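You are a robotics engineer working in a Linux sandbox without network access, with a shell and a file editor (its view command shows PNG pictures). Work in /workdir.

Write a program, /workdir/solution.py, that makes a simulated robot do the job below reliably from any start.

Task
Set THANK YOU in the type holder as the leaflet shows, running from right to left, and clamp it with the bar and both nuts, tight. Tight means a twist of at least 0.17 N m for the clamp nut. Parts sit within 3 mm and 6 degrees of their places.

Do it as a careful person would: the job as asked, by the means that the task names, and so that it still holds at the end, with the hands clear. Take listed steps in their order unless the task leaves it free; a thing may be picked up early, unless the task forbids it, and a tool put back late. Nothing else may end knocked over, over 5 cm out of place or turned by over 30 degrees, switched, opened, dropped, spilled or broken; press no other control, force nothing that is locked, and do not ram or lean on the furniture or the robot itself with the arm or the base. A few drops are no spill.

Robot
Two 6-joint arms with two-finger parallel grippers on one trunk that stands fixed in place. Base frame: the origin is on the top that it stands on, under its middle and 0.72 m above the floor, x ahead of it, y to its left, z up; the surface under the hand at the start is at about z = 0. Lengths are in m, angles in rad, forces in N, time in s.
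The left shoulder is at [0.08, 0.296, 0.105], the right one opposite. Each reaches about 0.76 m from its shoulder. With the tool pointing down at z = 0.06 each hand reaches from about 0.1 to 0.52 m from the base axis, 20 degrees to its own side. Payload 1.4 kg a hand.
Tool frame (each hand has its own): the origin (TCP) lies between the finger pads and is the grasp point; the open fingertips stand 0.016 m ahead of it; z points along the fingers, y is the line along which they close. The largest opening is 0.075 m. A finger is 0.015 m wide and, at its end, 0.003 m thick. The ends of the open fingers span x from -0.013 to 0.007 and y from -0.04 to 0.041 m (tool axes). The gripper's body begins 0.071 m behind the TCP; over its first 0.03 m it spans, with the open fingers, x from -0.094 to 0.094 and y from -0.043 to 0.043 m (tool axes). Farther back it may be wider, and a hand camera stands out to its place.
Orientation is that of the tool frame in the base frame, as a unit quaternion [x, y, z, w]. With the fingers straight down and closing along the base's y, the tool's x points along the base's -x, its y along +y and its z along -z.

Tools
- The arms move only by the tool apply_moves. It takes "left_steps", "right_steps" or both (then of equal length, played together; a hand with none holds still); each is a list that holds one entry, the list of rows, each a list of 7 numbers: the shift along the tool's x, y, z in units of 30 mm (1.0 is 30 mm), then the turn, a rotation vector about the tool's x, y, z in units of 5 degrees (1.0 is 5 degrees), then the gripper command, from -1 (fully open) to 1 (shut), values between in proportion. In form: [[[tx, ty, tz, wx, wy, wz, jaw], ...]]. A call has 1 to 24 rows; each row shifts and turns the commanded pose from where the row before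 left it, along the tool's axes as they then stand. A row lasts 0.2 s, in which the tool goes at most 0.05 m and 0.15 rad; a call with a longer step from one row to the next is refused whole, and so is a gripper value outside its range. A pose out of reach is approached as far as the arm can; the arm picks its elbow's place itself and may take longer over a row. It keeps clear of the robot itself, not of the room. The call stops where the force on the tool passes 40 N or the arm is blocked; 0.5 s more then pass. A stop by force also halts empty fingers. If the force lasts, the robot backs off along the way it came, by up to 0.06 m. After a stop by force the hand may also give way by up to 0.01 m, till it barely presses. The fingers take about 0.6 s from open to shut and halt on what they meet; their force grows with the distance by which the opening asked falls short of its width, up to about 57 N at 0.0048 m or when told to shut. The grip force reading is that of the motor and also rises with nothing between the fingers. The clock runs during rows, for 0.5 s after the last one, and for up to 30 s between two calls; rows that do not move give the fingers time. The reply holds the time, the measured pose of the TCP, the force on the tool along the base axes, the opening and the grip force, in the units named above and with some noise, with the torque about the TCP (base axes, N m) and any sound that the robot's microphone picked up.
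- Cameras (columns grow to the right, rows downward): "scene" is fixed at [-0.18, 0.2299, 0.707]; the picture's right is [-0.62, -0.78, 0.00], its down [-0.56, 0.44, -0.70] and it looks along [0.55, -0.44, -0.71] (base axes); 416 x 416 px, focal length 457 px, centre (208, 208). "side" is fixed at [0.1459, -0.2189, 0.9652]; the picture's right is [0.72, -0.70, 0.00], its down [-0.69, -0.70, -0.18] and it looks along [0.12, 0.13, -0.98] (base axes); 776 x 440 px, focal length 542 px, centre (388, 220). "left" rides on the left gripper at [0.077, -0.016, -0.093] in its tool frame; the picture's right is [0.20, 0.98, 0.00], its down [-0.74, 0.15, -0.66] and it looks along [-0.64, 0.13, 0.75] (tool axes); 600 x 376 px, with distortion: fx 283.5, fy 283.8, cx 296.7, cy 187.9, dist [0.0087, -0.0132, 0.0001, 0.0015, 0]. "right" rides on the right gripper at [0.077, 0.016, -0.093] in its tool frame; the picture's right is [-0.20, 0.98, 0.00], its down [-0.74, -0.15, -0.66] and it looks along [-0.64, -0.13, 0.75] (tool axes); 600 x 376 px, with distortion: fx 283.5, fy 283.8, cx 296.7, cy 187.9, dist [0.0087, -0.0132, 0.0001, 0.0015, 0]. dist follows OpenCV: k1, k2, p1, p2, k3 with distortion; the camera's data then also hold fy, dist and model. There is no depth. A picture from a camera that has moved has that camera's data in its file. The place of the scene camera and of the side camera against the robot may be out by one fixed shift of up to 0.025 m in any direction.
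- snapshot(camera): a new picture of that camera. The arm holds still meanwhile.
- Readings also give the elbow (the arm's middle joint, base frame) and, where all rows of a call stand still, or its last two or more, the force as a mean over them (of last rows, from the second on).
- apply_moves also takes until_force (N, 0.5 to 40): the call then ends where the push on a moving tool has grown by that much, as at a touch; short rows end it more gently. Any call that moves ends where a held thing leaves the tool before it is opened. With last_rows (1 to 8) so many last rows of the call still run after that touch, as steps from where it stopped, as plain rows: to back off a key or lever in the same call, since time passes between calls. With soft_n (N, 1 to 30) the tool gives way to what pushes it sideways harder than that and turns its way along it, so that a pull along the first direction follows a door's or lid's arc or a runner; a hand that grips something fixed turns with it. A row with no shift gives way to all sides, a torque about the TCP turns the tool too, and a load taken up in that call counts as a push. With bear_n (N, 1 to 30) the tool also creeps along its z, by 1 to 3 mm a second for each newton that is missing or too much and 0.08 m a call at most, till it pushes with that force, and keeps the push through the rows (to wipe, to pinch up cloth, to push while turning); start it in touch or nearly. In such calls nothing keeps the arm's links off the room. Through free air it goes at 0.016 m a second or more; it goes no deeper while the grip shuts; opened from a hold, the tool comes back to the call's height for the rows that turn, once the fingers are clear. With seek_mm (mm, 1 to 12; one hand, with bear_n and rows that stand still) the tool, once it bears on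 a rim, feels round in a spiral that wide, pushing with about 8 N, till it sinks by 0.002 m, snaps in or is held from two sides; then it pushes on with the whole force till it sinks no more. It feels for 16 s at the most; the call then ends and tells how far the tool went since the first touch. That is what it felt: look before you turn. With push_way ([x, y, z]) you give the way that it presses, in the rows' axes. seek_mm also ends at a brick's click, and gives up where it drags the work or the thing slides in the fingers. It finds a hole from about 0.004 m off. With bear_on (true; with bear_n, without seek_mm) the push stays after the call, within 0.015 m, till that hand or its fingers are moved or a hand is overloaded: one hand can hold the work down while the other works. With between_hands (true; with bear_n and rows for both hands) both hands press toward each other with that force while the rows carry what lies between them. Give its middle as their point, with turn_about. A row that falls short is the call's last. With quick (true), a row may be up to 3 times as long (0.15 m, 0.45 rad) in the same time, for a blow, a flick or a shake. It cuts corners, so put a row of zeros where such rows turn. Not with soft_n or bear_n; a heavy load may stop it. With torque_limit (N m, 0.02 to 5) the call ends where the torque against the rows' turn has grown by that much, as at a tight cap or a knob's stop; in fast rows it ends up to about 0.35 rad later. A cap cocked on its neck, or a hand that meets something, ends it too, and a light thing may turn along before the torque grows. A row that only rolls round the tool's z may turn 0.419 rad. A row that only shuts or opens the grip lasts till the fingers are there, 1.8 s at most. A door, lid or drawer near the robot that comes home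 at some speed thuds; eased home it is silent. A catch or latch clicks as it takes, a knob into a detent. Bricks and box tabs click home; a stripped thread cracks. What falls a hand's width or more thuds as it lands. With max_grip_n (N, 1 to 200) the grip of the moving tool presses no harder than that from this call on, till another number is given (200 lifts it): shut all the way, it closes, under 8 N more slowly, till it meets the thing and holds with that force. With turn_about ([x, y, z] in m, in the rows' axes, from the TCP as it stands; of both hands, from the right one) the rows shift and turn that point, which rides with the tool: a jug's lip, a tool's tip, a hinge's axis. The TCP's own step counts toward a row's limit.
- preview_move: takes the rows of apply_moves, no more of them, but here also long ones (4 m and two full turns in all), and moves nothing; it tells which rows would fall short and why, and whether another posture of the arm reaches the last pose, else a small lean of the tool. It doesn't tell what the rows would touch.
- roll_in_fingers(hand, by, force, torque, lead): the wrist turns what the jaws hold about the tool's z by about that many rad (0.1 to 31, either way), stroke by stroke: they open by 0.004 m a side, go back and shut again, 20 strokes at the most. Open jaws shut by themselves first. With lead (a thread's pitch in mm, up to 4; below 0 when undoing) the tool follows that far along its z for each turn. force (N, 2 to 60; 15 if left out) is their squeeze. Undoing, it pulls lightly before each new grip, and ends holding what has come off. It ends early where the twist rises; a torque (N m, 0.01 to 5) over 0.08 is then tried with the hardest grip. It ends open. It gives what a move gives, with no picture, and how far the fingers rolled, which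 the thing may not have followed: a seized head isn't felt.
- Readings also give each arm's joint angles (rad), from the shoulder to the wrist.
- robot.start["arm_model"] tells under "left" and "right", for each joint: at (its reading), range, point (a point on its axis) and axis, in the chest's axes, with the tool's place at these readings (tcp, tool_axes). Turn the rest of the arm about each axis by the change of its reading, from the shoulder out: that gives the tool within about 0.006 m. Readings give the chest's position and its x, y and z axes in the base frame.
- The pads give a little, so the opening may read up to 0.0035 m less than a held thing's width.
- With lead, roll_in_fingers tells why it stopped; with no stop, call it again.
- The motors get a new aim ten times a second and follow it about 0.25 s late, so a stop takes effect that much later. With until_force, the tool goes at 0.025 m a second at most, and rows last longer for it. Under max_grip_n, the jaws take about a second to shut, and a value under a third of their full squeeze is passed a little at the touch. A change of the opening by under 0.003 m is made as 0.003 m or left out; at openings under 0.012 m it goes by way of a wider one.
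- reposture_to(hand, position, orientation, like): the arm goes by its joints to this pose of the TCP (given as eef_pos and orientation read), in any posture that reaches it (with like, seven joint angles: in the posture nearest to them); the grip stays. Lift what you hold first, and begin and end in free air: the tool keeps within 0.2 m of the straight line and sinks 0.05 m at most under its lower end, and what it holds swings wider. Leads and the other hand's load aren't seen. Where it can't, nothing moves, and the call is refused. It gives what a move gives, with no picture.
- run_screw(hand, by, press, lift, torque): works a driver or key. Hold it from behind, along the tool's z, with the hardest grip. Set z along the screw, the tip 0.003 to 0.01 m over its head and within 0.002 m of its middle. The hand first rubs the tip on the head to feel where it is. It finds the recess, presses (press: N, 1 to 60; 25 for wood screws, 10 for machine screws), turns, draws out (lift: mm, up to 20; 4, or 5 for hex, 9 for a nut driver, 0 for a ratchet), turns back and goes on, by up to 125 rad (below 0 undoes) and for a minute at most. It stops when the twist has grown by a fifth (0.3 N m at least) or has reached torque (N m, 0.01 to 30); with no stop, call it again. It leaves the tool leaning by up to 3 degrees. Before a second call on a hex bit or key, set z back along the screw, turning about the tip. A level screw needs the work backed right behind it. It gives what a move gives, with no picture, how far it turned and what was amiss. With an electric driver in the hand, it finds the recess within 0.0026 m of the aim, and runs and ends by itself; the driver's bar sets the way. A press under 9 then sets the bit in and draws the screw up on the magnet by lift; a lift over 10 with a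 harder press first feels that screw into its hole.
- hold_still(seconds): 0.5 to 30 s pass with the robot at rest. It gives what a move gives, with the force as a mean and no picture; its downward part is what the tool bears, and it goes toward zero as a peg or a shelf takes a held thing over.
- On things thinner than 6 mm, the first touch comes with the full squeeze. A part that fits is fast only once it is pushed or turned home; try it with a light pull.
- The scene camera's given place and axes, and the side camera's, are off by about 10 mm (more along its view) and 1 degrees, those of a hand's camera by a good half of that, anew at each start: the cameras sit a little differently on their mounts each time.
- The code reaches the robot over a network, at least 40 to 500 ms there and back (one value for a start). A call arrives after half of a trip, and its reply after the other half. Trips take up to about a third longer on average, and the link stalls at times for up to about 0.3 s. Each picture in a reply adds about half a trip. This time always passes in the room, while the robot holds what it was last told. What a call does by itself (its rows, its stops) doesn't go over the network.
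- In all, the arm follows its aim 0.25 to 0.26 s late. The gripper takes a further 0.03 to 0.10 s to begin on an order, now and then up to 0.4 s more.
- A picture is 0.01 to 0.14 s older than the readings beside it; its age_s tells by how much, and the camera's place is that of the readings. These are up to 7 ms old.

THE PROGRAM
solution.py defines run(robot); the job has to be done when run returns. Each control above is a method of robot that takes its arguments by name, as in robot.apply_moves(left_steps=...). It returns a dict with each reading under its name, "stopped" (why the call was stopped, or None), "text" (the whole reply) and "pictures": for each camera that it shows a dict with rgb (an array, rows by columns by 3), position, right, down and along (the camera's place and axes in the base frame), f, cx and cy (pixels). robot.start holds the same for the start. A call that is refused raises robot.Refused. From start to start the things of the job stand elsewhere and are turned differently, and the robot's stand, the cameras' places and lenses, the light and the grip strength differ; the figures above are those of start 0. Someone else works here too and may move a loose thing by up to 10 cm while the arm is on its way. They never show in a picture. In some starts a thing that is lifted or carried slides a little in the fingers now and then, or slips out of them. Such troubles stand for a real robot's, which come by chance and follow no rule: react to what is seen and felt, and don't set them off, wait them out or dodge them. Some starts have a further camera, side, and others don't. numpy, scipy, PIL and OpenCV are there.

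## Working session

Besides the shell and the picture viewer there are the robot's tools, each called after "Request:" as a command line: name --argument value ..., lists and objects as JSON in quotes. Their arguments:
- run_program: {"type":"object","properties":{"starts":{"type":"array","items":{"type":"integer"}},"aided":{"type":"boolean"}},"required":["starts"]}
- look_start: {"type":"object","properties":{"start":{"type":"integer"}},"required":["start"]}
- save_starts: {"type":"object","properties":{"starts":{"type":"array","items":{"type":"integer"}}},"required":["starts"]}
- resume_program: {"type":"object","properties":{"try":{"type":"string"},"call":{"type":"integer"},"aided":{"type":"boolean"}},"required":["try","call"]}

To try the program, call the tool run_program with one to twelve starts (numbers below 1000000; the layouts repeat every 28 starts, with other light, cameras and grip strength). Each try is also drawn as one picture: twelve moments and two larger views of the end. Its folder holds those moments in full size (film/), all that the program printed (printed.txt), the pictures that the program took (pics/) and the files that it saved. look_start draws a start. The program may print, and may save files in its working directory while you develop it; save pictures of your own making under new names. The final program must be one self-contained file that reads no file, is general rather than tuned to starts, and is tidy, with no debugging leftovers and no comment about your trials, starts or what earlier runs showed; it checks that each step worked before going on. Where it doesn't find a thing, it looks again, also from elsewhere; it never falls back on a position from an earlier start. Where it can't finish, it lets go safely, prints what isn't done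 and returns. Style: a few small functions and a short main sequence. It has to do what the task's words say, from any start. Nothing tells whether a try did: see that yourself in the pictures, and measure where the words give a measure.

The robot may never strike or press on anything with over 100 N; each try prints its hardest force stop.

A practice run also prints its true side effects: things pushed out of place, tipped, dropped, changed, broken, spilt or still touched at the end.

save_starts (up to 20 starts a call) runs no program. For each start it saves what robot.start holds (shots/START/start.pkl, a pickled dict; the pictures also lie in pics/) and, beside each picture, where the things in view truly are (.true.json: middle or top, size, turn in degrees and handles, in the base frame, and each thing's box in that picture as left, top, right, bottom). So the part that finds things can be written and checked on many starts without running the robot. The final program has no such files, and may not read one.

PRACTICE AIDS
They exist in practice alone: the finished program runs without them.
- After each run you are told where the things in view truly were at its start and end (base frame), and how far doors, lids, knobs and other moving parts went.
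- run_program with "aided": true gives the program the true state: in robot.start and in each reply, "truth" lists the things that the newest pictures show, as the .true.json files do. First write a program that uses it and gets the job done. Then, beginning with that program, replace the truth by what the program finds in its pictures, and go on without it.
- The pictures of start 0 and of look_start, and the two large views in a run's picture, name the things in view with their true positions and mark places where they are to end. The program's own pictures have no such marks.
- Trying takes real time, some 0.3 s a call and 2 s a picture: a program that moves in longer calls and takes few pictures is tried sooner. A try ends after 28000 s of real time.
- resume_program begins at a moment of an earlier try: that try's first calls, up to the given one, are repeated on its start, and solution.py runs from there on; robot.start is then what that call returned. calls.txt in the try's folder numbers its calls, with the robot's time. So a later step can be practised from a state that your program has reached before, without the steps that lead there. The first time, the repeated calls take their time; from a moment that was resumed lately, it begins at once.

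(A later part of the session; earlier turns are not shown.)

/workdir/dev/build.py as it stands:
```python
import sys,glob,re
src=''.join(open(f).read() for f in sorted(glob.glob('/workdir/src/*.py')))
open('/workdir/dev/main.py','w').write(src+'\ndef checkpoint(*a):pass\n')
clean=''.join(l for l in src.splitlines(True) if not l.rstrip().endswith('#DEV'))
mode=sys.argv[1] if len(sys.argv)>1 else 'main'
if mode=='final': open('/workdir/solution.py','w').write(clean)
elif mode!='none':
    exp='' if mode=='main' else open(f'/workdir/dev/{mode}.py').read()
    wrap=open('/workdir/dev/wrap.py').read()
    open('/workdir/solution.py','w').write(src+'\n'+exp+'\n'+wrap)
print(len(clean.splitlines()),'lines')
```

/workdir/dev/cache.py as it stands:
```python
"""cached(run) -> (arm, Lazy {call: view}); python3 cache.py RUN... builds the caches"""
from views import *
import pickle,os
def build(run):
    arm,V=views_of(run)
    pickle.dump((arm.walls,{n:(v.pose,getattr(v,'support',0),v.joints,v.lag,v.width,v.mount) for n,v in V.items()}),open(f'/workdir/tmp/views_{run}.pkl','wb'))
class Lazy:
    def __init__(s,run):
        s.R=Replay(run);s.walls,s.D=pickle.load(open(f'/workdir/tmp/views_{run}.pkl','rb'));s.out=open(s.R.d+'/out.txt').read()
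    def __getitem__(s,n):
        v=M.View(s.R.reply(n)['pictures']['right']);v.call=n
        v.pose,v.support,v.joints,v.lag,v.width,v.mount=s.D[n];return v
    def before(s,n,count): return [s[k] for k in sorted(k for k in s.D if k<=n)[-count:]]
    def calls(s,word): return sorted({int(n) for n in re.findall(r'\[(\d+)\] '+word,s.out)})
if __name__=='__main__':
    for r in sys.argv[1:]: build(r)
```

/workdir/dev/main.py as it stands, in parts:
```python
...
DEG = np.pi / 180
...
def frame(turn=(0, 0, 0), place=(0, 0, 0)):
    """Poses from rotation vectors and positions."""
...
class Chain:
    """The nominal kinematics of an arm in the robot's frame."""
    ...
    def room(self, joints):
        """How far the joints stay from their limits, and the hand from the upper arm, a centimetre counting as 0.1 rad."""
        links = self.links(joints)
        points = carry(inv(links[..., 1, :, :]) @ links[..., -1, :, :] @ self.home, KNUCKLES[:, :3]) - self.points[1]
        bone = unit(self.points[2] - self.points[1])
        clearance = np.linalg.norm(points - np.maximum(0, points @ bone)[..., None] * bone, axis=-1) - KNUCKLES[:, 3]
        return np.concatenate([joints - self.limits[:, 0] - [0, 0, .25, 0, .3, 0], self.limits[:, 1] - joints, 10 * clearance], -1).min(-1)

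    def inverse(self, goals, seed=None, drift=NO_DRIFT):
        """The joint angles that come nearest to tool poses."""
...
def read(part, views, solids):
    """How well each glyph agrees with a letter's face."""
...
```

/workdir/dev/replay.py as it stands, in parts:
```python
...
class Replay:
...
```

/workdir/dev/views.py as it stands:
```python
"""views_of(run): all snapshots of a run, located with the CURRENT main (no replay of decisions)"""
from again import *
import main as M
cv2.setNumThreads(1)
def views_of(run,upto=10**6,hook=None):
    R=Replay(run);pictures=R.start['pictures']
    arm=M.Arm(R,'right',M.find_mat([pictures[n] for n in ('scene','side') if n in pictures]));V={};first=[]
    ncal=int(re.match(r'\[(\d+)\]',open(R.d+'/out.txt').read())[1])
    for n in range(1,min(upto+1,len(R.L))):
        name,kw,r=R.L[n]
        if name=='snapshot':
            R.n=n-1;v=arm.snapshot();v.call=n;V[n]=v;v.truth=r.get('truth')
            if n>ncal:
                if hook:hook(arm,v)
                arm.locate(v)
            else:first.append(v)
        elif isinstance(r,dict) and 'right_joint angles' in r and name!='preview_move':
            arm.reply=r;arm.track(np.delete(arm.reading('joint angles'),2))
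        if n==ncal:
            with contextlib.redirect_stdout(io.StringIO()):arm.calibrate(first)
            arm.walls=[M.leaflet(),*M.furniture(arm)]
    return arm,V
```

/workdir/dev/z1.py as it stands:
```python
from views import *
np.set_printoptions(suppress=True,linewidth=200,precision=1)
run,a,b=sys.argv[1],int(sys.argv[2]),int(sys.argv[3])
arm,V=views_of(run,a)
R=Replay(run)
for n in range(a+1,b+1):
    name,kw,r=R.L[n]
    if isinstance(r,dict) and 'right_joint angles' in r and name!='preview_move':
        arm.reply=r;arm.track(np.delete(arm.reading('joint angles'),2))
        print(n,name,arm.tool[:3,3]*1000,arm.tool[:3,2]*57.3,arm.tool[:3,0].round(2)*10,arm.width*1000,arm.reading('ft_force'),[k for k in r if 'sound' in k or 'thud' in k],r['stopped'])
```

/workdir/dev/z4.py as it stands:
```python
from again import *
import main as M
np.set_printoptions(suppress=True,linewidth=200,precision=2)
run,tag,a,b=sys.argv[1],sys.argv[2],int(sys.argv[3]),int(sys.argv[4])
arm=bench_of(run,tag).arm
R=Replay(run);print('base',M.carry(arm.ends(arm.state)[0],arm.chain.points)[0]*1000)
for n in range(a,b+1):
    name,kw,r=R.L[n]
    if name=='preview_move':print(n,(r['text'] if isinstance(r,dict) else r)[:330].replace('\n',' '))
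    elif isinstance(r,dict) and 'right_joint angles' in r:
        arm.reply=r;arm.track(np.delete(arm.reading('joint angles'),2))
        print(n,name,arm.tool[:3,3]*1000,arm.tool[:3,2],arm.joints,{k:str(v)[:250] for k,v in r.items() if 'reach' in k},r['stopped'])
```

```bash
cd /workdir/dev; python3 build.py none; export OMP_NUM_THREADS=1; python3 z4.py 036_start111 0 82 86 | cut -c1-300;  python3 z4.py 036_start111 0 97 118 | cut -c1-330; python3 z1.py 036_start111 1310 1377 | cut -c1-170
```

```text
1854 lines
base [-104.02 -217.21   59.86]
82 right hand would fall short: row 23, 24 (row 23: the arm would meet the robot's body; short by 0.008 m and 0.052 rad; no clear posture reaches the last pose from here; it does with the tool turned by [-0.209, -0.157, -0.017] rad about the base axes)
83 every row is in reach
84 apply_moves [-174.13 -104.23   85.32] [-0.01 -0.01 -1.  ] [ 1.21 -0.38  2.29  1.28  1.54  0.31] {} stopped in row 16 (right hand): the arm was blocked (arm near the robot's body); the commanded pose is now the measured one
85 reposture_to [-174.11 -104.23   85.32] [-0.01 -0.01 -1.  ] [ 1.21 -0.38  2.29  1.28  1.54  0.31] {} None
86 apply_moves [-173.44 -105.67   87.31] [-0.01 -0.01 -1.  ] [ 1.21 -0.38  2.29  1.29  1.54  0.31] {} None
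base [-104.02 -217.21   59.86]
98 right hand would fall short: row 16, 17, 18, 19, 20, 21, 22, 23, 24 (row 16: the arm would meet the robot's body; short by 0.008 m and 0.0 rad; no clear posture reaches the last pose from here; it does with the tool turned by [-0.401, 0.332, -0.017] rad about the base axes)
99 right hand would fall short: row 16, 17, 18, 20, 21, 22, 23, 24 (row 16: the arm would meet the robot's body; short by 0.005 m and 0.0 rad; no clear posture reaches the last pose from here; it does with the tool turned by [-0.401, 0.332, -0.017] rad about the base axes)
100 right hand would fall short: row 16, 17, 18, 19, 20, 21, 22, 23, 24 (row 16: the arm would meet the robot's body; short by 0.004 m and 0.0 rad; no clear posture reaches the last pose from here; it does with the tool turned by [-0.401, 0.332, -0.017] rad about the base axes)
101 right hand would fall short: row 17, 18, 19, 20, 21, 22, 23, 24 (row 17: the arm would meet the robot's body; short by 0.035 m and 0.035 rad; no clear posture reaches the last pose from here; it does with the tool turned by [-0.401, 0.332, -0.017] rad about the base axes)
102 right hand would fall short: row 17, 21, 24 (row 17: the arm would meet the robot's body; short by 0.031 m and 0.035 rad; no clear posture reaches the last pose from here)
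103 right hand would fall short: row 16, 17, 21, 24 (row 16: the arm would meet the robot's body; short by 0.021 m and 0.0 rad; no clear posture reaches the last pose from here)
104 right hand would fall short: row 16, 17, 21, 24 (row 16: the arm would meet the robot's body; short by 0.005 m and 0.0 rad; no clear posture reaches the last pose from here)
105 right hand would fall short: row 17, 21, 24 (row 17: the arm would meet the robot's body; short by 0.026 m and 0.017 rad; no clear posture reaches the last pose from here)
106 right hand would fall short: row 17, 21, 24 (row 17: the arm would meet the robot's body; short by 0.039 m and 0.035 rad; no clear posture reaches the last pose from here)
107 right hand would fall short: row 16, 17, 18, 19, 20, 21, 22, 23, 24 (row 16: the arm would meet the robot's body; short by 0.008 m and 0.0 rad; no clear posture reaches the last pose from here; it does with the tool turned by [-0.401, 0.332, 0.0] rad about the base axes)
108 right hand would fall short: row 16, 17, 18, 19, 20, 21, 22, 23, 24 (row 16: the arm would meet the robot's body; short by 0.005 m and 0.0 rad; no clear posture reaches the last pose from here; it does with the tool turned by [-0.401, 0.332, 0.0] rad about the base axes)
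109 right hand would fall short: row 16, 17, 18, 19, 20, 21, 22, 23, 24 (row 16: the arm would meet the robot's body; short by 0.004 m and 0.0 rad; no clear posture reaches the last pose from here; it does with the tool turned by [-0.401, 0.332, 0.0] rad about the base axes)
110 right hand would fall short: row 17, 18, 19, 20, 21, 22, 23, 24 (row 17: the arm would meet the robot's body; short by 0.03 m and 0.017 rad; no clear posture reaches the last pose from here; it does with the tool turned by [-0.401, 0.332, 0.0] rad about the base axes)
111 right hand would fall short: row 17, 21 (row 17: the arm would meet the robot's body; short by 0.017 m and 0.0 rad; no clear posture reaches the last pose from here; it does with the tool turned by [-0.209, 0.175, 0.0] rad about the base axes)
112 right hand would fall short: row 16, 17, 21 (row 16: the arm would meet the robot's body; short by 0.021 m and 0.0 rad; no clear posture reaches the last pose from here; it does with the tool turned by [-0.209, 0.175, 0.0] rad about the base axes)
113 right hand would fall short: row 16, 17 (row 16: the arm would meet the robot's body; short by 0.005 m and 0.0 rad; no clear posture reaches the last pose from here; it does with the tool turned by [-0.209, 0.175, 0.0] rad about the base axes)
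114 every row is in reach
115 apply_moves [-53.32 -26.4  120.24] [ 0.01 -0.01 -1.  ] [ 0.65 -0.13  1.98  1.36  1.57 -0.57] {} None
116 apply_moves [-174.49 -107.54   77.65] [ 0.  0. -1.] [ 1.24 -0.38  2.33  1.25  1.55  0.35] {'right hand out of reach, approached as far as the arm can': "row 15 (row 15: the arm would meet the robot's body; short by 0.032 m and 0.0 rad)"} None
117 reposture_to [-174.73 -107.12   77.56] [ 0.  0. -1.] [ 1.24 -0.38  2.33  1.25  1.55  0.34] {} None
118 apply_moves [-174.32 -110.23   87.57] [-0.    0.01 -1.  ] [ 1.24 -0.41  2.3   1.29  1.55  0.34] {} None
1311 apply_moves [-105.5  -21.9   53.3] [ -0.7  -0.  -57.3] [ 8.7  4.9 -0.1] 33.8 [1.5 4.  0.9] [] None
1313 apply_moves [-105.3  -21.2   53.5] [ -0.2   0.2 -57.3] [ 8.6  5.1 -0. ] 33.8 [2.1 2.3 2.1] [] None
1314 apply_moves [-104.6  -22.    51.4] [  0.   -0.2 -57.3] [ 8.6  5.  -0. ] 33.8 [ 0.1 -0.9  3.8] [] None
1315 apply_moves [-104.6  -22.    51.7] [  0.   -0.2 -57.3] [ 8.7  5.  -0. ] 33.8 [1.5 3.5 1.2] [] None
1316 apply_moves [-104.6  -22.    51.8] [  0.   -0.1 -57.3] [ 8.7  5.  -0. ] 23.2 [2.1 3.8 1.1] [] None
1317 reposture_to [-104.5  -22.3   51.7] [  0.   -0.2 -57.3] [ 8.7  5.  -0. ] 23.2 [ 0.3 -0.2 -0.9] [] None
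1318 apply_moves [-104.5  -21.8   51.4] [ -0.3   0.1 -57.3] [-1.  -9.9 -0. ] 23.2 [2.4 3.8 3.1] [] None
1319 apply_moves [-104.9  -22.8   51.5] [  0.1   0.1 -57.3] [-8.7  5.  -0. ] 23.2 [4.3 0.8 1.2] [] None
1320 apply_moves [-105.   -23.7   51.7] [  0.1  -0.1 -57.3] [-8.6  5.  -0. ] 34.1 [1.9 0.6 0.6] [] None
1321 reposture_to [-105.1  -23.7   51.8] [  0.   -0.1 -57.3] [-8.6  5.  -0. ] 34.1 [-0.6 -0.1 -0.2] [] None
1322 apply_moves [-106.   -38.    51.3] [ -1.1  -3.7 -57.2] [ -0.2 -10.    0.6] 34.1 [ 2.1 -0.9  1.2] [] None
1323 apply_moves [-104.2  -24.    52.9] [ -0.4   0.1 -57.3] [ 8.7  4.9 -0. ] 34.1 [1.6 4.2 0.8] [] None
1325 apply_moves [-104.5  -23.3   51.4] [ -0.1  -0.3 -57.3] [ 8.6  5.  -0. ] 34.1 [-3.1 -3.4 -0.3] [] None
1326 apply_moves [-104.5  -22.1   51.4] [  0.1  -0.4 -57.3] [ 8.6  5.  -0. ] 23.2 [-2.2 -2.4 -0.3] [] None
1327 reposture_to [-104.5  -22.1   51.4] [  0.1  -0.4 -57.3] [ 8.6  5.  -0. ] 23.2 [ 0.5  0.1 -0.1] [] None
1328 apply_moves [-105.2  -22.2   51.7] [ -0.4  -0.2 -57.3] [-1.  -9.9  0. ] 23.2 [4.6 2.  0.8] [] None
1329 apply_moves [-105.6  -22.5   51.6] [ -0.3   0.1 -57.3] [-8.7  4.9  0.1] 23.599999999999998 [4.1 1.3 0.6] [] None
1330 apply_moves [-105.8  -23.4   51.5] [ -0.4  -0.1 -57.3] [-8.7  4.9  0.1] 34.4 [3.9 0.3 0.7] [] None
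1331 reposture_to [-105.7  -23.1   51.5] [ -0.4  -0.1 -57.3] [-8.7  5.   0.1] 34.4 [ 1.8 -0.1 -0.1] [] None
1332 apply_moves [-107.2  -24.3   49.9] [ -0.7  -0.8 -57.3] [-7.4 -6.8  0.2] 35.7 [-5.6 -2.6  0.6] [] None
1333 apply_moves [-107.   -31.2   49.6] [ -0.9  -2.5 -57.2] [-4.3 -9.   0.5] 34.4 [-0.3  0.7  0. ] [] stopped in row 3 (right hand): the held thing left the tool; the com
1334 reposture_to [-107.   -31.4   49.7] [ -0.9  -2.6 -57.2] [-4.3 -9.   0.5] 34.4 [ 0.6  1.2 -0.9] [] None
1335 apply_moves [-107.6  -32.1   88.4] [ -1.   -2.8 -57.2] [-4.2 -9.1  0.5] 34.4 [ 0.5 -0.8 -4.3] [] None
1337 apply_moves [-86.4 -45.8  90.5] [ -0.4  -1.3 -57.3] [ 7.6 -6.5  0.1] 34.4 [4.1 1.8 1.7] [] None
1338 apply_moves [-104.   -22.3   88.5] [ -0.1   0.1 -57.3] [ 8.6  5.  -0. ] 34.4 [2.4 3.4 2.1] [] None
1340 apply_moves [-102.3  -29.4   60.6] [  0.4  -1.7 -57.3] [ 8.7  5.  -0.1] 34.4 [-0.4 -0.1  1.3] [] stopped in row 4 (right hand): the force on the tool passed its limi
1341 reposture_to [-102.3  -29.5   60.6] [  0.4  -1.7 -57.3] [ 8.7  5.  -0.1] 34.4 [-0.5 -0.3  1.1] [] None
1342 apply_moves [-103.5  -28.1   90.4] [  0.5  -1.5 -57.3] [ 8.7  5.  -0.1] 34.4 [ 1.4 -0.6 -3.1] [] None
1344 apply_moves [-106.1  -20.4   89.9] [ -0.3   0.4 -57.3] [ 8.6  5.  -0. ] 34.4 [0.9 4.5 2.3] [] None
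1346 apply_moves [-105.   -21.7   52.3] [  0.1  -0.1 -57.3] [8.6 5.1 0. ] 34.4 [-2.2  0.9  2.5] [] None
1348 apply_moves [-105.   -20.8   52.2] [ -0.2   0.1 -57.3] [ 8.6  5.  -0. ] 34.4 [0.9 3.  2.2] [] None
1349 apply_moves [-104.6  -21.2   51.4] [ -0.2  -0.  -57.3] [ 8.7  5.  -0. ] 34.4 [-3.2 -0.2  6.5] [] None
1350 apply_moves [-104.5  -21.6   51.4] [ -0.1  -0.1 -57.3] [ 8.7  4.9 -0. ] 22.9 [-2.8 -0.2  6.2] [] None
1351 reposture_to [-104.5  -21.4   51.6] [ -0.2   0.  -57.3] [ 8.7  4.9 -0. ] 22.9 [-0.7 -0.5  2.2] [] None
1352 apply_moves [-106.5  -31.9   52. ] [ -0.   -2.5 -57.2] [-1.  -9.9  0.4] 22.9 [0.1 3.8 2.1] [] None
1353 apply_moves [-119.1  -32.3   57.1] [ -4.   -2.2 -57.1] [-8.1 -5.8  0.8] 0.0 [-2.  -0.7  0.4] [] stopped in row 8 (right hand): the held thing left the tool; the comm
1354 reposture_to [-119.2  -32.9   57.2] [ -4.1  -2.3 -57.1] [-8.1 -5.9  0.8] 0.0 [-1.7  0.5  1.2] [] None
1355 apply_moves [-119.2  -32.8   57.3] [ -4.2  -2.3 -57.1] [-8.1 -5.8  0.8] 34.1 [-1.2 -0.1 -0.6] [] None
1356 reposture_to [-119.2  -32.8   57.3] [ -4.2  -2.3 -57.1] [-8.1 -5.8  0.8] 34.1 [-1.6  0.8  0. ] [] None
1357 apply_moves [-103.1  -43.8   51.4] [ -0.2  -5.1 -57.1] [ 3.7 -9.3  0.8] 33.8 [0.9 1.  1. ] [] None
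1358 apply_moves [-105.1  -42.    50.9] [ -0.1  -4.7 -57.1] [ 2.5 -9.6  0.8] 34.1 [-5.8 -5.3 -0.9] [] None
1359 apply_moves [-104.6  -20.    53.1] [ -0.2   0.3 -57.3] [ 1.3 -9.9 -0.1] 34.1 [-1.3  0.2 -2.1] [] None
1360 apply_moves [-104.7  -19.2   52.6] [ -0.    0.6 -57.3] [  0.1 -10.   -0.1] 34.1 [3.5 4.3 2.1] [] None
1361 apply_moves [-105.5  -21.3   53.8] [ -0.    0.3 -57.3] [-1.3 -9.9 -0.1] 34.1 [2.8 4.1 0.7] [] None
1362 apply_moves [-104.6  -19.6   52. ] [ -0.1   0.3 -57.3] [-2.6 -9.7 -0. ] 34.1 [-0.1  1.6  3. ] [] None
1363 apply_moves [-105.4  -21.1   52.2] [ -0.2   0.  -57.3] [-3.8 -9.2  0. ] 34.1 [1.8 3.6 0.5] [] None
1364 apply_moves [-104.2  -20.    53.2] [ -0.1   0.1 -57.3] [-5.  -8.7 -0. ] 34.1 [2.9 4.3 0.3] [] None
1365 apply_moves [-104.2  -20.3   52.4] [  0.1   0.4 -57.3] [ 3.8 -9.2 -0.1] 34.1 [4.1 2.2 1.8] [] None
1367 apply_moves [-104.7  -21.2   53.1] [  0.    0.2 -57.3] [ 3.9 -9.2 -0. ] 34.1 [3.6 3.6 1.5] [] None
1368 apply_moves [-105.1  -22.7   51.9] [ -0.1  -0.3 -57.3] [ 3.9 -9.2  0. ] 34.1 [0.2 0.5 2.4] [] None
1369 apply_moves [-105.   -22.7   51.9] [ -0.1  -0.3 -57.3] [ 3.9 -9.2  0. ] 22.3 [ 0.7 -1.3  2.2] [] None
1370 reposture_to [-105.   -22.4   52.1] [ -0.1  -0.1 -57.3] [ 3.9 -9.2  0. ] 22.3 [1.9 0.8 0.8] [] None
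1371 apply_moves [-105.2  -21.9   52.1] [ -0.1   0.  -57.3] [ 3.  -9.5 -0. ] 22.3 [-3.8 -2.5  0.6] [] None
1372 apply_moves [-104.3  -21.    51.2] [ -0.1   0.1 -57.3] [ 2.6 -9.7 -0. ] 34.4 [-3.6 -2.7  0.9] [] None
1373 reposture_to [-104.3  -21.    51.4] [ -0.1   0.2 -57.3] [ 2.6 -9.7 -0. ] 34.4 [-0.4 -0.1  0.7] [] None
1374 apply_moves [-104.   -22.1   86.6] [  0.1   0.  -57.3] [ 2.5 -9.7 -0. ] 34.4 [-0.3 -0.5 -3.7] [] None
1375 apply_moves [-103.5  -22.5   87.2] [  0.3   0.1 -57.3] [ 2.4 -9.7 -0. ] 34.4 [-0.9  1.2 -3.9] [] None
1377 apply_moves [ 99.5 -48.6 157.3] [ -0.6  -0.1 -57.3] [  0. -10.   0.] 34.4 [-6.4 -0.3 -3.4] [] None
```

```bash
cd /workdir/dev; export OMP_NUM_THREADS=1; python3 z4.py 036_start99 10 601 700 | cut -c1-250 | awk 'NR%5==1'; python3 z4.py 036_start99 10 926 930 | cut -c1-400; python3 z4.py 036_start99 10 1509 1512 | cut -c1-400
```

```text
base [ -94.81 -207.99   62.19]
606 right hand would fall short: row 13, 14 (row 13: the arm would meet the robot's body; short by 0.021 m and 0.0 rad; no clear posture reaches the last pose from here; it does with the tool turned by [-0.192, 0.175, 0.0] rad about the base axes)
611 right hand would fall short: row 12, 13 (row 12: the arm would meet the robot's body; short by 0.018 m and 0.0 rad; no clear posture reaches the last pose from here)
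616 right hand would fall short: row 16, 17, 18, 19, 20, 21, 22, 23, 24 (row 16: the arm would meet the robot's body; short by 0.012 m and 0.052 rad; no clear posture reaches the last pose from here)
621 right hand would fall short: row 16, 17, 18, 19, 20, 21, 22, 23, 24 (row 16: the arm would meet the robot's body; short by 0.012 m and 0.0 rad; no clear posture reaches the last pose from here)
626 right hand would fall short: row 16, 17, 18, 19, 20, 21, 22, 23, 24 (row 16: the arm would meet the robot's body; short by 0.016 m and 0.105 rad; no clear posture reaches the last pose from here)
631 right hand would fall short: row 16, 17 (row 16: the arm would meet the robot's body; short by 0.024 m and 0.0 rad; no clear posture reaches the last pose from here)
636 right hand would fall short: row 16, 17, 18, 19, 20, 21, 22, 23, 24 (row 16: the arm would meet the robot's body; short by 0.018 m and 0.105 rad; no clear posture reaches the last pose from here)
641 right hand would fall short: row 16, 17, 18, 19, 20, 21, 22, 23, 24 (row 16: the arm would meet the robot's body; short by 0.015 m and 0.07 rad; no clear posture reaches the last pose from here)
646 right hand would fall short: row 16, 17, 18, 19, 20, 21, 22, 23, 24 (row 16: the arm would meet the robot's body; short by 0.017 m and 0.035 rad; no clear posture reaches the last pose from here)
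651 right hand would fall short: row 16, 17, 18, 20, 21, 23, 24 (row 16: the arm would meet the robot's body; short by 0.014 m and 0.035 rad; no clear posture reaches the last pose from here)
656 right hand would fall short: row 16, 17, 18, 19, 20, 21, 22, 23, 24 (row 16: the arm would meet the robot's body; short by 0.018 m and 0.087 rad; no clear posture reaches the last pose from here)
661 right hand would fall short: row 16, 17, 18, 19, 20, 21, 22, 23, 24 (row 16: the arm would meet the robot's body; short by 0.007 m and 0.035 rad; no clear posture reaches the last pose from here)
666 right hand would fall short: row 16, 17, 18, 19, 20, 21, 22, 23, 24 (row 16: the arm would meet the robot's body; short by 0.016 m and 0.087 rad; no clear posture reaches the last pose from here)
671 right hand would fall short: row 17, 18, 19, 20, 21, 22, 23, 24 (row 17: the arm would meet the robot's body; short by 0.031 m and 0.035 rad; no clear posture reaches the last pose from here)
676 right hand would fall short: row 15, 16, 17, 18, 19, 20, 21, 22, 23, 24 (row 15: the arm would meet the robot's body; short by 0.009 m and 0.0 rad; no clear posture reaches the last pose from here)
681 right hand would fall short: row 13, 14 (row 13: the arm would meet the robot's body; short by 0.021 m and 0.0 rad; no clear posture reaches the last pose from here)
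686 right hand would fall short: row 16, 17, 18, 19, 20, 21, 22, 23, 24 (row 16: the arm would meet the robot's body; short by 0.02 m and 0.017 rad; no clear posture reaches the last pose from here)
691 right hand would fall short: row 15, 16, 17, 18, 19, 20, 21, 22, 23, 24 (row 15: the arm would meet the robot's body; short by 0.009 m and 0.0 rad; no clear posture reaches the last pose from here)
696 right hand would fall short: row 17, 20, 21, 22, 23, 24 (row 17: the arm would meet the robot's body; short by 0.028 m and 0.017 rad; no clear posture reaches the last pose from here)
base [ -94.81 -207.99   62.19]
926 right hand would fall short: row 5, 6, 7, 8, 9, 10, 11, 12, 13, 14, 16, 17, 18, 20, 21 (row 5: the arm would meet the robot's body; short by 0.003 m and 0.122 rad; another posture of the arm reaches the last pose)
927 every row is in reach
928 apply_moves [-107.68 -119.49   76.7 ] [-0.1  -0.33 -0.94] [ 0.58 -0.23  2.33  1.39  1.51  0.55] {'right hand out of reach, approached as far as the arm can': "row 21 (row 21: the arm would meet the robot's body; short by 0.023 m and 0.0 rad)"} None
929 reposture_to [-107.36 -118.7    76.27] [-0.1  -0.32 -0.94] [ 0.58 -0.23  2.33  1.38  1.51  0.55] {} None
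930 apply_moves [-107.27 -120.82   91.26] [-0.1  -0.32 -0.94] [ 0.57 -0.26  2.29  1.45  1.51  0.55] {} None
base [ -94.81 -207.99   62.19]
1509 every row is in reach
1511 apply_moves [ -90.65 -123.71   90.98] [-0.05 -0.15 -0.99] [ 0.46 -0.44  2.34  1.41  1.55  0.51] {'right hand out of reach, approached as far as the arm can': "row 1 (row 1: the arm would meet the robot's body; short by 0.005 m and 0.035 rad)"} None
```

```bash
cd /workdir/dev; cat > q4.py <<'E'
"""q4.py RUN a b: commanded vs measured joints"""
from cache import *
from main import *
np.set_printoptions(suppress=True,linewidth=200,precision=1)
def commanded(R):
    ch=Chain(R.start,'right');P=None
    for n,(name,kw,r) in enumerate(R.L):
        if not isinstance(r,dict) or name in('start','snapshot','preview_move'):continue
        q=np.delete(r['right_joint angles'],2)
        if name=='reposture_to':
            if kw['hand']!='right':continue
            P=frame(Rotation.from_quat(kw['orientation']).as_rotvec(),kw['position']);k=0
        else:
            k=len(kw['right_steps'][0])
            for row in np.array(kw['right_steps'][0]):P=P@frame(row[3:6]*5*DEG,row[:3]*.03)
        yield n,name,k,q,P,r,ch
if __name__=='__main__':
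    R=Replay(sys.argv[1]);t=0
    for n,name,k,q,P,r,ch in commanded(R):
        if int(sys.argv[2])<=n<=int(sys.argv[3]):print(n,name[:5],k,round(r['time_s']-t,1),q/DEG,(ch.inverse(P,q)-q)/DEG,r['right_gripper_width'],r['right_ft_force'],(ch.room(q)).round(2),[x for x in r if not x.startswith(('left','right_','chest','time','text','pictures','stopped'))])
        t=r['time_s']
E
python3 q4.py 036_start111 1276 1346
```

```text
1276 apply 21 4.8 [ 44.8  -4.8 125.9  61.8  88.8   0.5] [ 0.3 -0.4  0.4 -0.4  0.5 -1.1] 0.0341 [2.2, 1.3, 1.2] 0.4 ["right joints allow a turn about the tool's z of", 'stops so far']
1277 apply 21 4.9 [  57.   -20.1  136.7   65.4   88.9 -107.4] [-0.3 -0.2  1.1  0.1  0.5 -0.8] 0.0341 [1.1, 3.5, 0.4] 0.19 ["right joints allow a turn about the tool's z of", 'stops so far']
1279 apply 5 2.1 [  56.8  -19.5  137.7   64.3   89.7 -107.9] [-0.1  0.7  0.6 -0.7  1.  -0.5] 0.0341 [-1.3, 1.1, 3.4] 0.18 ["right joints allow a turn about the tool's z of", 'stops so far']
1280 apply 5 1.7 [  56.8  -19.6  137.7   64.2   89.8 -108.6] [-0.1 -0.7  0.6 -0.6  0.9 -0.2] 0.0341 [0.2, 3.8, 0.3] 0.16 ["right joints allow a turn about the tool's z of", 'stops so far']
1281 apply 4 2.3 [  56.8  -19.6  137.7   64.1   89.8 -108.6] [-0.1 -0.7  0.6 -0.5  0.9 -0.2] 0.0232 [0.9, 2.9, -0.1] 0.16 ["right joints allow a turn about the tool's z of", 'stops so far']
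1282 repos 0 0.9 [  56.9  -19.6  137.7   64.1   89.8 -108.6] [-0.1 -0.   0.   0.  -0.   0. ] 0.0232 [0.2, -0.2, 0.7] 0.16 ['stops so far']
1283 apply 21 4.9 [ 43.1  -4.4 126.1  61.4  89.1   5. ] [-0.2 -0.5  0.7 -0.7  0.5  2.1] 0.0232 [1.4, 4.1, 2.1] 0.45 ["right joints allow a turn about the tool's z of", 'stops so far']
1284 apply 20 4.6 [ 32.1 -19.1 137.7  64.1  88.7 107.1] [ 0.4 -0.5  0.5  0.8  0.5  1.4] 0.0232 [2.8, 0.7, 1.3] 0.19 ["right joints allow a turn about the tool's z of", 'stops so far']
1285 apply 4 1.5 [ 32.1 -19.3 137.7  64.3  88.6 107.5] [ 0.4 -0.3  0.5  0.6  0.6  1. ] 0.0344 [3.2, 1.5, 1.1] 0.18 ["right joints allow a turn about the tool's z of", 'stops so far']
1286 repos 0 0.9 [ 32.1 -19.3 137.7  64.2  88.5 107.5] [-0.  -0.  -0.   0.1  0.1 -0. ] 0.0344 [1.0, -0.2, 0.1] 0.18 ['stops so far']
1287 apply 21 4.9 [ 44.8  -4.4 125.7  61.7  89.8   0.7] [ 0.2 -0.6  0.7 -0.6  0.8 -1.1] 0.0344 [3.8, 1.4, 0.6] 0.41 ["right joints allow a turn about the tool's z of", 'stops so far']
1288 apply 21 4.9 [  57.   -19.5  137.2   64.6   90.  -107.3] [-0.4 -0.6  0.8  0.5  0.7 -0.7] 0.0344 [1.4, 3.2, 2.1] 0.19 ["right joints allow a turn about the tool's z of", 'stops so far']
1290 apply 5 2.1 [  57.1  -19.8  137.6   64.2   89.6 -107.4] [-0.5 -0.2  0.7 -0.8 -1.  -0.8] 0.0344 [1.4, 4.4, 2.4] 0.19 ["right joints allow a turn about the tool's z of", 'stops so far']
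1291 apply 5 1.7 [  56.7  -19.4  137.5   64.3   89.1 -108.2] [-0.1  0.7  0.8 -0.9 -0.5 -0.3] 0.0344 [-2.3, 1.8, 1.9] 0.17 ["right joints allow a turn about the tool's z of", 'stops so far']
1292 apply 5 1.6 [  56.7  -19.1  137.5   64.3   89.2 -108.2] [-0.5  0.4  0.8 -0.9 -0.6 -0.3] 0.0344 [-1.8, 1.7, 1.6] 0.17 ["right joints allow a turn about the tool's z of", 'stops so far']
1293 apply 5 1.7 [  56.5  -19.4  137.6   64.1   89.9 -107.6] [-0.2 -0.5  0.7 -0.7  0.8  0.6] 0.0344 [1.6, 3.4, 1.7] 0.18 ["right joints allow a turn about the tool's z of", 'stops so far']
1294 apply 4 2.3 [  56.4  -19.5  137.6   63.9   89.9 -107.6] [-0.1 -0.5  0.7 -0.5  0.8  0.6] 0.0232 [0.8, 3.6, 0.5] 0.18 ["right joints allow a turn about the tool's z of", 'stops so far']
1295 repos 0 0.9 [  56.4  -19.5  137.6   64.    89.8 -107.6] [ 0.  -0.  -0.  -0.1  0.1  0. ] 0.0232 [-0.3, 0.6, 0.9] 0.18 ['stops so far']
1296 apply 20 4.7 [ 43.2  -4.4 126.1  61.8  88.8   4.9] [-0.5 -0.5  0.8 -1.3 -0.4  2.1] 0.0232 [1.4, 2.2, 2.3] 0.44 ["right joints allow a turn about the tool's z of", 'stops so far']
1297 apply 20 4.7 [ 32.1 -19.1 137.8  64.   88.  107.5] [ 0.3 -0.5  0.5  0.8 -0.1  0.9] 0.0232 [2.7, 0.7, 1.2] 0.18 ["right joints allow a turn about the tool's z of", 'stops so far']
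1298 apply 4 1.7 [ 32.1 -19.1 137.8  64.   87.9 107.6] [ 0.3 -0.5  0.5  0.8  0.   0.7] 0.0341 [3.0, 0.5, 2.2] 0.18 ["right joints allow a turn about the tool's z of", 'stops so far']
1299 repos 0 0.8 [ 32.  -19.1 137.7  64.   87.9 107.6] [ 0.1 -0.   0.1  0.   0.  -0. ] 0.0341 [0.6, -0.7, 0.1] 0.18 ['stops so far']
1300 apply 21 4.9 [ 44.7  -4.  125.8  61.5  89.7   0.6] [ 0.3 -0.9  0.7 -0.6  0.8 -1.1] 0.0341 [3.6, 1.6, 0.8] 0.41 ["right joints allow a turn about the tool's z of", 'stops so far']
1301 apply 21 4.9 [  56.6  -19.4  137.1   64.6   90.  -107.5] [-0.2 -0.6  1.   0.4  0.6 -0.7] 0.0341 [0.9, 5.2, 0.5] 0.18 ["right joints allow a turn about the tool's z of", 'stops so far']
1303 apply 5 2.0 [  57.1  -19.7  137.8   64.    89.4 -107.6] [ 0.3 -0.2  0.7 -0.7 -0.8 -0.6] 0.0341 [3.8, 2.5, 2.6] 0.18 ["right joints allow a turn about the tool's z of", 'stops so far']
1304 apply 4 2.3 [  57.1  -19.8  137.8   64.    89.2 -107.7] [ 0.3 -0.1  0.7 -0.7 -0.7 -0.5] 0.0229 [2.6, 2.1, 1.6] 0.18 ["right joints allow a turn about the tool's z of", 'stops so far']
1305 repos 0 1.0 [  57.1  -19.8  137.8   64.    89.4 -107.7] [ 0.  -0.  -0.   0.  -0.2  0. ] 0.0229 [-1.4, 0.0, -0.4] 0.18 ['stops so far']
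1306 apply 20 4.6 [ 43.4  -4.4 126.2  61.1  89.4   4.9] [-0.5 -0.5  0.8 -0.6  1.1  2.1] 0.0229 [0.5, 3.1, 2.1] 0.45 ["right joints allow a turn about the tool's z of", 'stops so far']
1307 apply 20 4.7 [ 32.1 -19.  137.7  64.1  89.1 107.2] [ 0.3 -0.5  0.8  0.5  0.9  1.1] 0.0229 [2.6, 0.1, 1.1] 0.19 ["right joints allow a turn about the tool's z of", 'stops so far']
1308 apply 4 1.7 [ 32.1 -19.2 137.7  64.2  89.2 107.8] [ 0.3 -0.3  0.8  0.4  0.8  0.5] 0.0338 [4.4, 2.0, 0.5] 0.18 ["right joints allow a turn about the tool's z of", 'stops so far']
1309 repos 0 0.9 [ 32.1 -19.1 137.7  64.2  89.  107.8] [ 0.  -0.1 -0.   0.   0.2  0. ] 0.0338 [0.3, -0.5, 0.0] 0.18 ['stops so far']
1310 apply 21 4.9 [ 44.8  -4.2 126.3  61.1  88.8   0.7] [ 0.2 -0.7  0.4 -0.3 -0.3 -1.3] 0.0338 [3.5, 2.4, 0.4] 0.4 ["right joints allow a turn about the tool's z of", 'stops so far']
1311 apply 21 4.9 [  56.9  -19.3  137.5   64.1   88.9 -107.4] [-0.3 -0.7  0.7  0.7 -0.3 -0.9] 0.0338 [1.5, 4.0, 0.9] 0.19 ["right joints allow a turn about the tool's z of", 'stops so far']
1313 apply 5 2.0 [  57.2  -19.4  137.6   63.9   89.6 -108. ] [ 0.2 -0.5  0.9 -0.8  1.  -0.4] 0.0338 [2.1, 2.3, 2.1] 0.17 ["right joints allow a turn about the tool's z of", 'stops so far']
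1314 apply 5 1.8 [  57.1  -18.9  137.8   63.7   89.7 -107.5] [ 0.2  0.8  0.8 -0.6  1.   1.1] 0.0338 [0.1, -0.9, 3.8] 0.18 ["right joints allow a turn about the tool's z of", 'stops so far']
1315 apply 5 1.6 [  56.9  -19.   137.8   63.7   89.6 -107.4] [ 0.5 -0.8  0.8 -0.6  1.2  1.2] 0.0338 [1.5, 3.5, 1.2] 0.19 ["right joints allow a turn about the tool's z of", 'stops so far']
1316 apply 4 2.3 [  57.   -19.1  137.8   63.7   89.6 -107.2] [ 0.3 -0.7  0.8 -0.6  1.2  1. ] 0.0232 [2.1, 3.8, 1.1] 0.19 ["right joints allow a turn about the tool's z of", 'stops so far']
1317 repos 0 0.9 [  57.1  -19.   137.8   63.8   89.6 -107.2] [-0.1 -0.1 -0.  -0.1  0.  -0. ] 0.0232 [0.3, -0.2, -0.9] 0.19 ['stops so far']
1318 apply 20 4.7 [ 43.2  -4.2 126.4  60.8  89.1   5. ] [-0.3 -0.7  0.8 -0.5  0.4  2.3] 0.0232 [2.4, 3.8, 3.1] 0.45 ["right joints allow a turn about the tool's z of", 'stops so far']
1319 apply 20 4.7 [ 32.1 -19.2 138.1  63.9  89.  107.6] [ 0.3 -0.3  0.6  0.7  0.   1. ] 0.0232 [4.3, 0.8, 1.2] 0.18 ["right joints allow a turn about the tool's z of", 'stops so far']
1320 apply 4 1.5 [ 32.1 -19.3 138.1  64.2  89.  108.1] [ 0.3 -0.2  0.6  0.4  0.   0.5] 0.0341 [1.9, 0.6, 0.6] 0.17 ["right joints allow a turn about the tool's z of", 'stops so far']
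1321 repos 0 0.9 [ 32.1 -19.3 138.1  64.2  88.9 108.1] [-0.  -0.  -0.   0.   0.1 -0. ] 0.0341 [-0.6, -0.1, -0.2] 0.17 ['stops so far']
1322 apply 21 4.9 [ 44.1  -4.  127.1  63.7  88.3   0.7] [ 0.8 -0.9 -0.2 -3.1  0.2 -1.1] 0.0341 [2.1, -0.9, 1.2] 0.32 ["right joints allow a turn about the tool's z of", 'stops so far']
1323 apply 21 4.9 [  56.9  -19.9  138.    64.1   89.4 -107.2] [-0.3 -0.1  0.4  0.7 -0.8 -0.9] 0.0341 [1.6, 4.2, 0.8] 0.19 ["right joints allow a turn about the tool's z of", 'stops so far']
1325 apply 5 2.0 [  57.1  -19.2  137.9   63.9   89.6 -107.7] [ 0.3  0.9 -1.1 -0.8  0.9 -0.6] 0.0341 [-3.1, -3.4, -0.3] 0.18 ["right joints allow a turn about the tool's z of", 'stops so far']
1326 apply 4 2.3 [  57.1  -18.8  137.7   63.8   89.7 -107.8] [ 0.3  0.5 -0.8 -0.7  0.8 -0.5] 0.0232 [-2.2, -2.4, -0.3] 0.18 ["right joints allow a turn about the tool's z of", 'stops so far']
1327 repos 0 0.9 [  57.1  -18.8  137.7   63.8   89.7 -107.8] [0. 0. 0. 0. 0. 0.] 0.0232 [0.5, 0.1, -0.1] 0.18 ['stops so far']
1328 apply 20 4.7 [ 43.3  -4.  126.2  61.1  89.    4.9] [-0.3 -0.6  0.8 -0.7 -0.6  2.3] 0.0232 [4.6, 2.0, 0.8] 0.45 ["right joints allow a turn about the tool's z of", 'stops so far']
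1329 apply 20 4.7 [ 31.9 -19.  138.   63.9  88.5 107.3] [ 0.6 -0.3  0.4  0.8 -0.6  1.2] 0.0236 [4.1, 1.3, 0.6] 0.19 ["right joints allow a turn about the tool's z of", 'stops so far']
1330 apply 4 1.7 [ 31.9 -19.  138.   64.1  88.5 107.4] [ 0.6 -0.3  0.4  0.6 -0.6  1.1] 0.0344 [3.9, 0.3, 0.7] 0.19 ["right joints allow a turn about the tool's z of", 'stops so far']
1331 repos 0 0.9 [ 31.9 -19.  138.   64.   88.5 107.5] [-0.  -0.  -0.   0.1  0.  -0.1] 0.0344 [1.8, -0.1, -0.1] 0.18 ['stops so far']
1332 apply 14 3.5 [ 36.7  -6.3 128.9  61.4  88.8  39.4] [ 0.4  0.7 -1.5 -0.8  1.4 -2.9] 0.0357 [-5.6, -2.6, 0.6] 0.46 ["right joints allow a turn about the tool's z of", 'stops so far']
1333 apply 13 1.7 [ 40.1  -4.2 127.4  62.6  88.7  20.7] [  9.   -1.1   0.1  -2.3   1.9 -39.7] 0.0344 [-0.3, 0.7, 0.0] 0.44 ["right joints allow a turn about the tool's z of", 'stops so far']
1334 repos 0 0.9 [ 40.1  -4.2 127.4  62.7  88.6  20.8] [ 0.   0.  -0.  -0.1  0.1 -0.1] 0.0344 [0.6, 1.2, -0.9] 0.44 ['stops so far']
1335 apply 7 2.0 [ 40.2  -6.4 120.3  72.2  88.6  20.5] [ 0.2 -0.5 -1.   0.4  0.2 -0.6] 0.0344 [0.5, -0.8, -4.3] 0.28 ["right joints allow a turn about the tool's z of", 'stops so far']
1337 apply 14 3.8 [ 48.7 -13.9 125.4  72.7  89.3 -45.7] [ 0.7 -0.5  1.   0.4  0.8 -1.9] 0.0344 [4.1, 1.8, 1.7] 0.27 ["right joints allow a turn about the tool's z of", 'stops so far']
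1338 apply 14 3.5 [  56.8  -21.1  130.6   72.8   89.6 -108. ] [ 0.5 -0.2  0.7  0.5  0.9 -0.4] 0.0344 [2.4, 3.4, 2.1] 0.17 ["right joints allow a turn about the tool's z of", 'stops so far']
1340 apply 5 1.7 [  57.   -19.8  136.2   67.7   89.8 -107.3] [ 0.4  1.5  2.4 -4.8  0.8  0.7] 0.0344 [-0.4, -0.1, 1.3] 0.19 ["right joints allow a turn about the tool's z of", 'stops so far']
1341 repos 0 0.9 [  57.   -19.8  136.2   67.8   89.8 -107.3] [-0.  -0.  -0.  -0.1 -0.  -0. ] 0.0344 [-0.5, -0.3, 1.1] 0.19 ['stops so far']
1342 apply 6 1.9 [  57.3  -20.8  129.9   74.9   89.9 -107.4] [ 0.1 -0.6 -0.4  0.3  1.   0.1] 0.0344 [1.4, -0.6, -3.1] 0.19 ["right joints allow a turn about the tool's z of", 'stops so far']
1344 apply 10 2.9 [  57.2  -20.9  130.2   72.6   89.3 -107.6] [-0.5 -0.5  1.  -0.7 -0.8 -0.8] 0.0344 [0.9, 4.5, 2.3] 0.18 ["right joints allow a turn about the tool's z of", 'stops so far']
1346 apply 5 2.1 [  57.3  -19.   137.7   63.8   89.8 -107.7] [-0.6  0.8  0.9 -1.   0.8 -0.7] 0.0344 [-2.2, 0.9, 2.5] 0.18 ["right joints allow a turn about the tool's z of", 'stops so far']
```

```bash
cd /workdir/dev; cat > q5.py <<'E'
"""q5.py RUNNO: calls that end far from their command (contacts), outside the seating steps"""
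from q4 import *
for d in sorted(glob.glob(f'/workdir/runs/{sys.argv[1]}_start*')):
    R=Replay(d);out=open(d+'/out.txt').read();steps={int(n) for n in re.findall(r'\[(\d+)\]  step',out)}
    notes=[(int(n),t) for n,t in re.findall(r'\[(\d+)\] +(\w+ \S*)',out) if not t.startswith('miss')]
    L=[]
    for n,name,k,q,P,r,ch in commanded(R):
        e=(ch.inverse(P,q)-q)/DEG
        snd=[str(v)[:40] for x,v in r.items() if 'sound' in x or 'heard' in x]
        if n not in steps and (np.abs(e)/[1.6,2.4,2.2,2,2,4]).max()>1 or snd or r['stopped']:L.append(f"{n}:{e.round(0).astype(int)}{[t for m,t in notes if m<=n][-1:]}{snd or ''}".replace('  ',' '))
    print(os.path.basename(d),len(L),*L[:14],sep='\n   ' if 0 else ' ')
E
OMP_NUM_THREADS=1 python3 q5.py 036;  OMP_NUM_THREADS=1 python3 q5.py 034
```

```text
036_start105 45 64:[ 2 -2 2 -1 -1 0]['CHECKPOINT 0'] 181:[ 0 -2 1 -1 1 1]['sight T'] 619:[ 0 2 -3 0 -1 -1]['examine True'] 743:[ 0 2 -2 1 -1 -1]['examine True'] 754:[ 0 3 -3 2 -1 0]['examine True'] 760:[ 0 3 -3 1 1 3]['plan spacer'] 761:[ 0 3 -3 1 -1 1]['plan spacer'] 763:[ 0 2 -2 1 1 1]['sight spacer'] 764:[ 0 2 -2 0 1 1]['sight spacer'] 768:[ 0 2 -2 1 -1 1]['sight spacer'] 769:[ 0 2 -2 2 -1 1]['sight spacer'] 770:[ 0 2 -3 2 -1 1]['sight spacer'] 771:[ 0 2 -3 1 -1 1]['sight spacer'] 780:[-1 -1 2 -3 1 -1]['hold spacer']
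036_start111 35 84:[ 1  3  8 -10 -1  2]['plan spacer'] 116:[ 1 2 6 -8 -1 1]['plan spacer'] 324:[ 0 2 -2 2 -1 1]['examine False'] 485:[-1 1 1 -2 2 -1]['sight spacer'] 486:[-1 1 1 -2 2 -1]['sight spacer'] 487:[-1 1 1 -2 2 0]['sight spacer'] 496:[ 0 1 1 -2 -1 0]['hold spacer'] 557:[ 0 2 1 -2 -2 1]['sight spacer'] 558:[ 0 2 1 -2 -3 1]['sight spacer'] 559:[ 0 2 1 -2 -3 0]['sight spacer'] 560:[ 0 1 1 -1 -3 1]['sight spacer'] 561:[ 0 1 1 -1 -3 -1]['sight spacer'] 562:[ 0 1 1 0 -2 -1]['sight spacer'] 563:[ 1 1 1 1 -2 0]['sight spacer']
036_start115 2 81:[-1 -2 2 -2 -1 -1]['plan spacer'] 318:[ 0 -1 -2 1 0 0]['grasp 0']
036_start84 6 72:[-1 2 -3 1 0 -1]['CHECKPOINT 0'] 75:[ 0 2 -3 2 -1 -1]['CHECKPOINT 0'] 78:[ 0 3 -3 1 -1 -1]['plan spacer'] 81:[-1 -1 -2 0 1 1]['sight spacer'] 90:[ 0 3 -4 2 -1 0]['grasp 0'] 363:[ 0 -3 0 0 -1 -1]['sight spacer']
036_start95 11 76:[ 0 -3 1 -1 1 -1]['CHECKPOINT 0'] 483:[ 0 -2 1 -1 1 -1]['CHECKPOINT 9'] 618:[ 0 -3 1 -1 -1 1]['plan bar'] 633:[ 0 1 -1 4 1 -1]['hold bar'] 635:[ 1 0 1 -2 1 0]['set_down 0'] 638:[ 0 0 -2 -2 2 -1]['hold bar'] 640:[ 1 1 1 -2 2 0]['hold bar'] 713:[ 0 -1 4 0 -1 1]['inspect bar'] 785:[0 1 0 3 1 0]['CHECKPOINT 12'] 788:[ 0 -3 2 -2 -1 -3]['plan nut'] 1006:[ 0 2 -3 2 -1 -1]['CHECKPOINT 13']
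036_start97 3 713:[ 0 1 -2 1 1 1]['grasp 0'] 962:[ 0 -1 2 -2 -1 1]['CHECKPOINT 13'] 1152:[-1 2 -2 1 -1 -1]['examine False']
036_start99 22 928:[ 0 3 5 -8 -1 1]['plan spacer'] 1355:[-1 14 -1 3 5 41]['plan spacer'] 1361:[ 21 29 -4 -8  3 -36]['plan spacer'] 1511:[ 31 40  1 -14  3 -31]['plan spacer'] 1513:[ 31 41  1 -14  5 -30]['plan spacer'] 1517:[ 32 40  5 -20  0 -49]['plan spacer'] 1521:[ 38 52  3 -20 11 -2]['plan spacer'] 1527:[ 52 53 -2 -23  5 -51]['plan spacer'] 1785:[ 80 49 14 -39 13 -28]['plan spacer'] 1787:[ 80 49 14 -38 15 -28]['plan spacer'] 1791:[ 80 50 17 -46 11 -48]['plan spacer'] 1795:[ 86 66 11 -44 22  1]['plan spacer'] 1801:[102 68  6 -46 15 -46]['plan spacer'] 1885:[112 85  4 -50 15 -41]['plan spacer']
034_start65 6 69:[ 2 2 -3 -1 2 -1]['CHECKPOINT 0'] 146:[ 0 -3 1 -1 -1 0]['hold T'] 147:[ 0 -3 1 -1 -1 0]['hold T'] 148:[ 0 -3 0 -1 -1 0]['hold T'] 379:[ 0 -3 2 -2 -1 -1]['plan spacer'] 381:[ 0 -2 1 -1 -1 -1]['sight spacer']
034_start68 5 305:[ 0 -3 0 -1 0 -1]['sight N'] 306:[ 0 -3 0 -1 0 -1]['sight N'] 567:[ 0 2 -2 2 -1 -1]['CHECKPOINT 10'] 572:[ 1 -2 2 -2 -1 -1]['sight spacer'] 615:[ 0 1 -1 1 2 -1]['hold spacer']
034_start70 10 15:[ 0 2 -3 2 -1 1][] 24:[ 0 -1 -2 0 -1 -1][] 62:[ 0 -1 3 0 1 -1][] 71:[ 1 3 -4 2 0 1]['CHECKPOINT 0'] 75:[ 0 2 -4 2 -1 -1]['plan spacer'] 78:[ 0 -2 -2 2 -1 0]['sight spacer'] 82:[ 0 3 -2 2 0 1]['sight spacer'] 146:[ 0 -2 1 -1 0 -1]['CHECKPOINT 1'] 755:[ 0 -2 1 -1 -1 -1]['sight nut'] 767:[ 0 1 -2 2 0 0]['sight nut']
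034_start72 7 40:[ 0 2 -2 2 -1 0][] 62:[ 0 2 -2 0 -1 1][] 79:[ 0 2 -3 1 0 0]['plan spacer'] 83:[ 0 2 0 -1 -2 -1]['sight spacer'] 328:[ 0 1 2 -2 -1 0]['CHECKPOINT 6'] 473:[ 0 2 3 -6 -1 1]['plan spacer'] 680:[ 0 1 2 -2 -1 1]['CHECKPOINT 10']
034_start74 6 72:[ 0 3 -2 2 -1 1]['CHECKPOINT 0'] 82:[ 0 -3 1 -1 -1 -1]['sight spacer'] 83:[ 0 -3 1 -1 -1 -1]['sight spacer'] 84:[ 0 -3 1 -1 -1 -1]['sight spacer'] 85:[ 0 -3 1 -1 -1 -1]['sight spacer'] 86:[ 0 -3 0 0 -1 -1]['sight spacer']
034_start81 8 71:[ 0 -3 2 -2 0 1]['CHECKPOINT 0'] 79:[ 0 -3 1 -1 1 -1]['sight spacer'] 80:[ 0 -3 0 0 1 0]['sight spacer'] 84:[ 0 -2 1 -1 1 -1]['sight spacer'] 85:[ 0 -2 1 -1 1 -1]['sight spacer'] 178:[ 0 -2 -1 1 0 0]['sight H'] 207:[ 0 -2 0 0 -1 1]['hold unread'] 898:[ 0 -3 1 -1 -1 1]['sight nut']
034_start83 6 87:[ 1 2 8 -9 -1 2]['plan spacer'] 648:[ 0 2 6 -8 -1 1]['plan spacer'] 684:[ 0 0 3 -3 -1 1]['sight spacer'] 719:[ 0 2 7 -8 -1 1]['plan spacer'] 756:[ 0 1 5 -7 -1 1]['plan spacer'] 793:[ 1 1 6 -7 -1 1]['plan spacer']
034_start87 4 446:[ 0 1 1 -2 0 1]['hold unread'] 520:[-20 -9 18 -17  2 -19]['hold O'] 541:[ 0 0 2 -1 -2 1]['sight unread'] 542:[ 0 2 2 2 -3 1]['sight unread']
```

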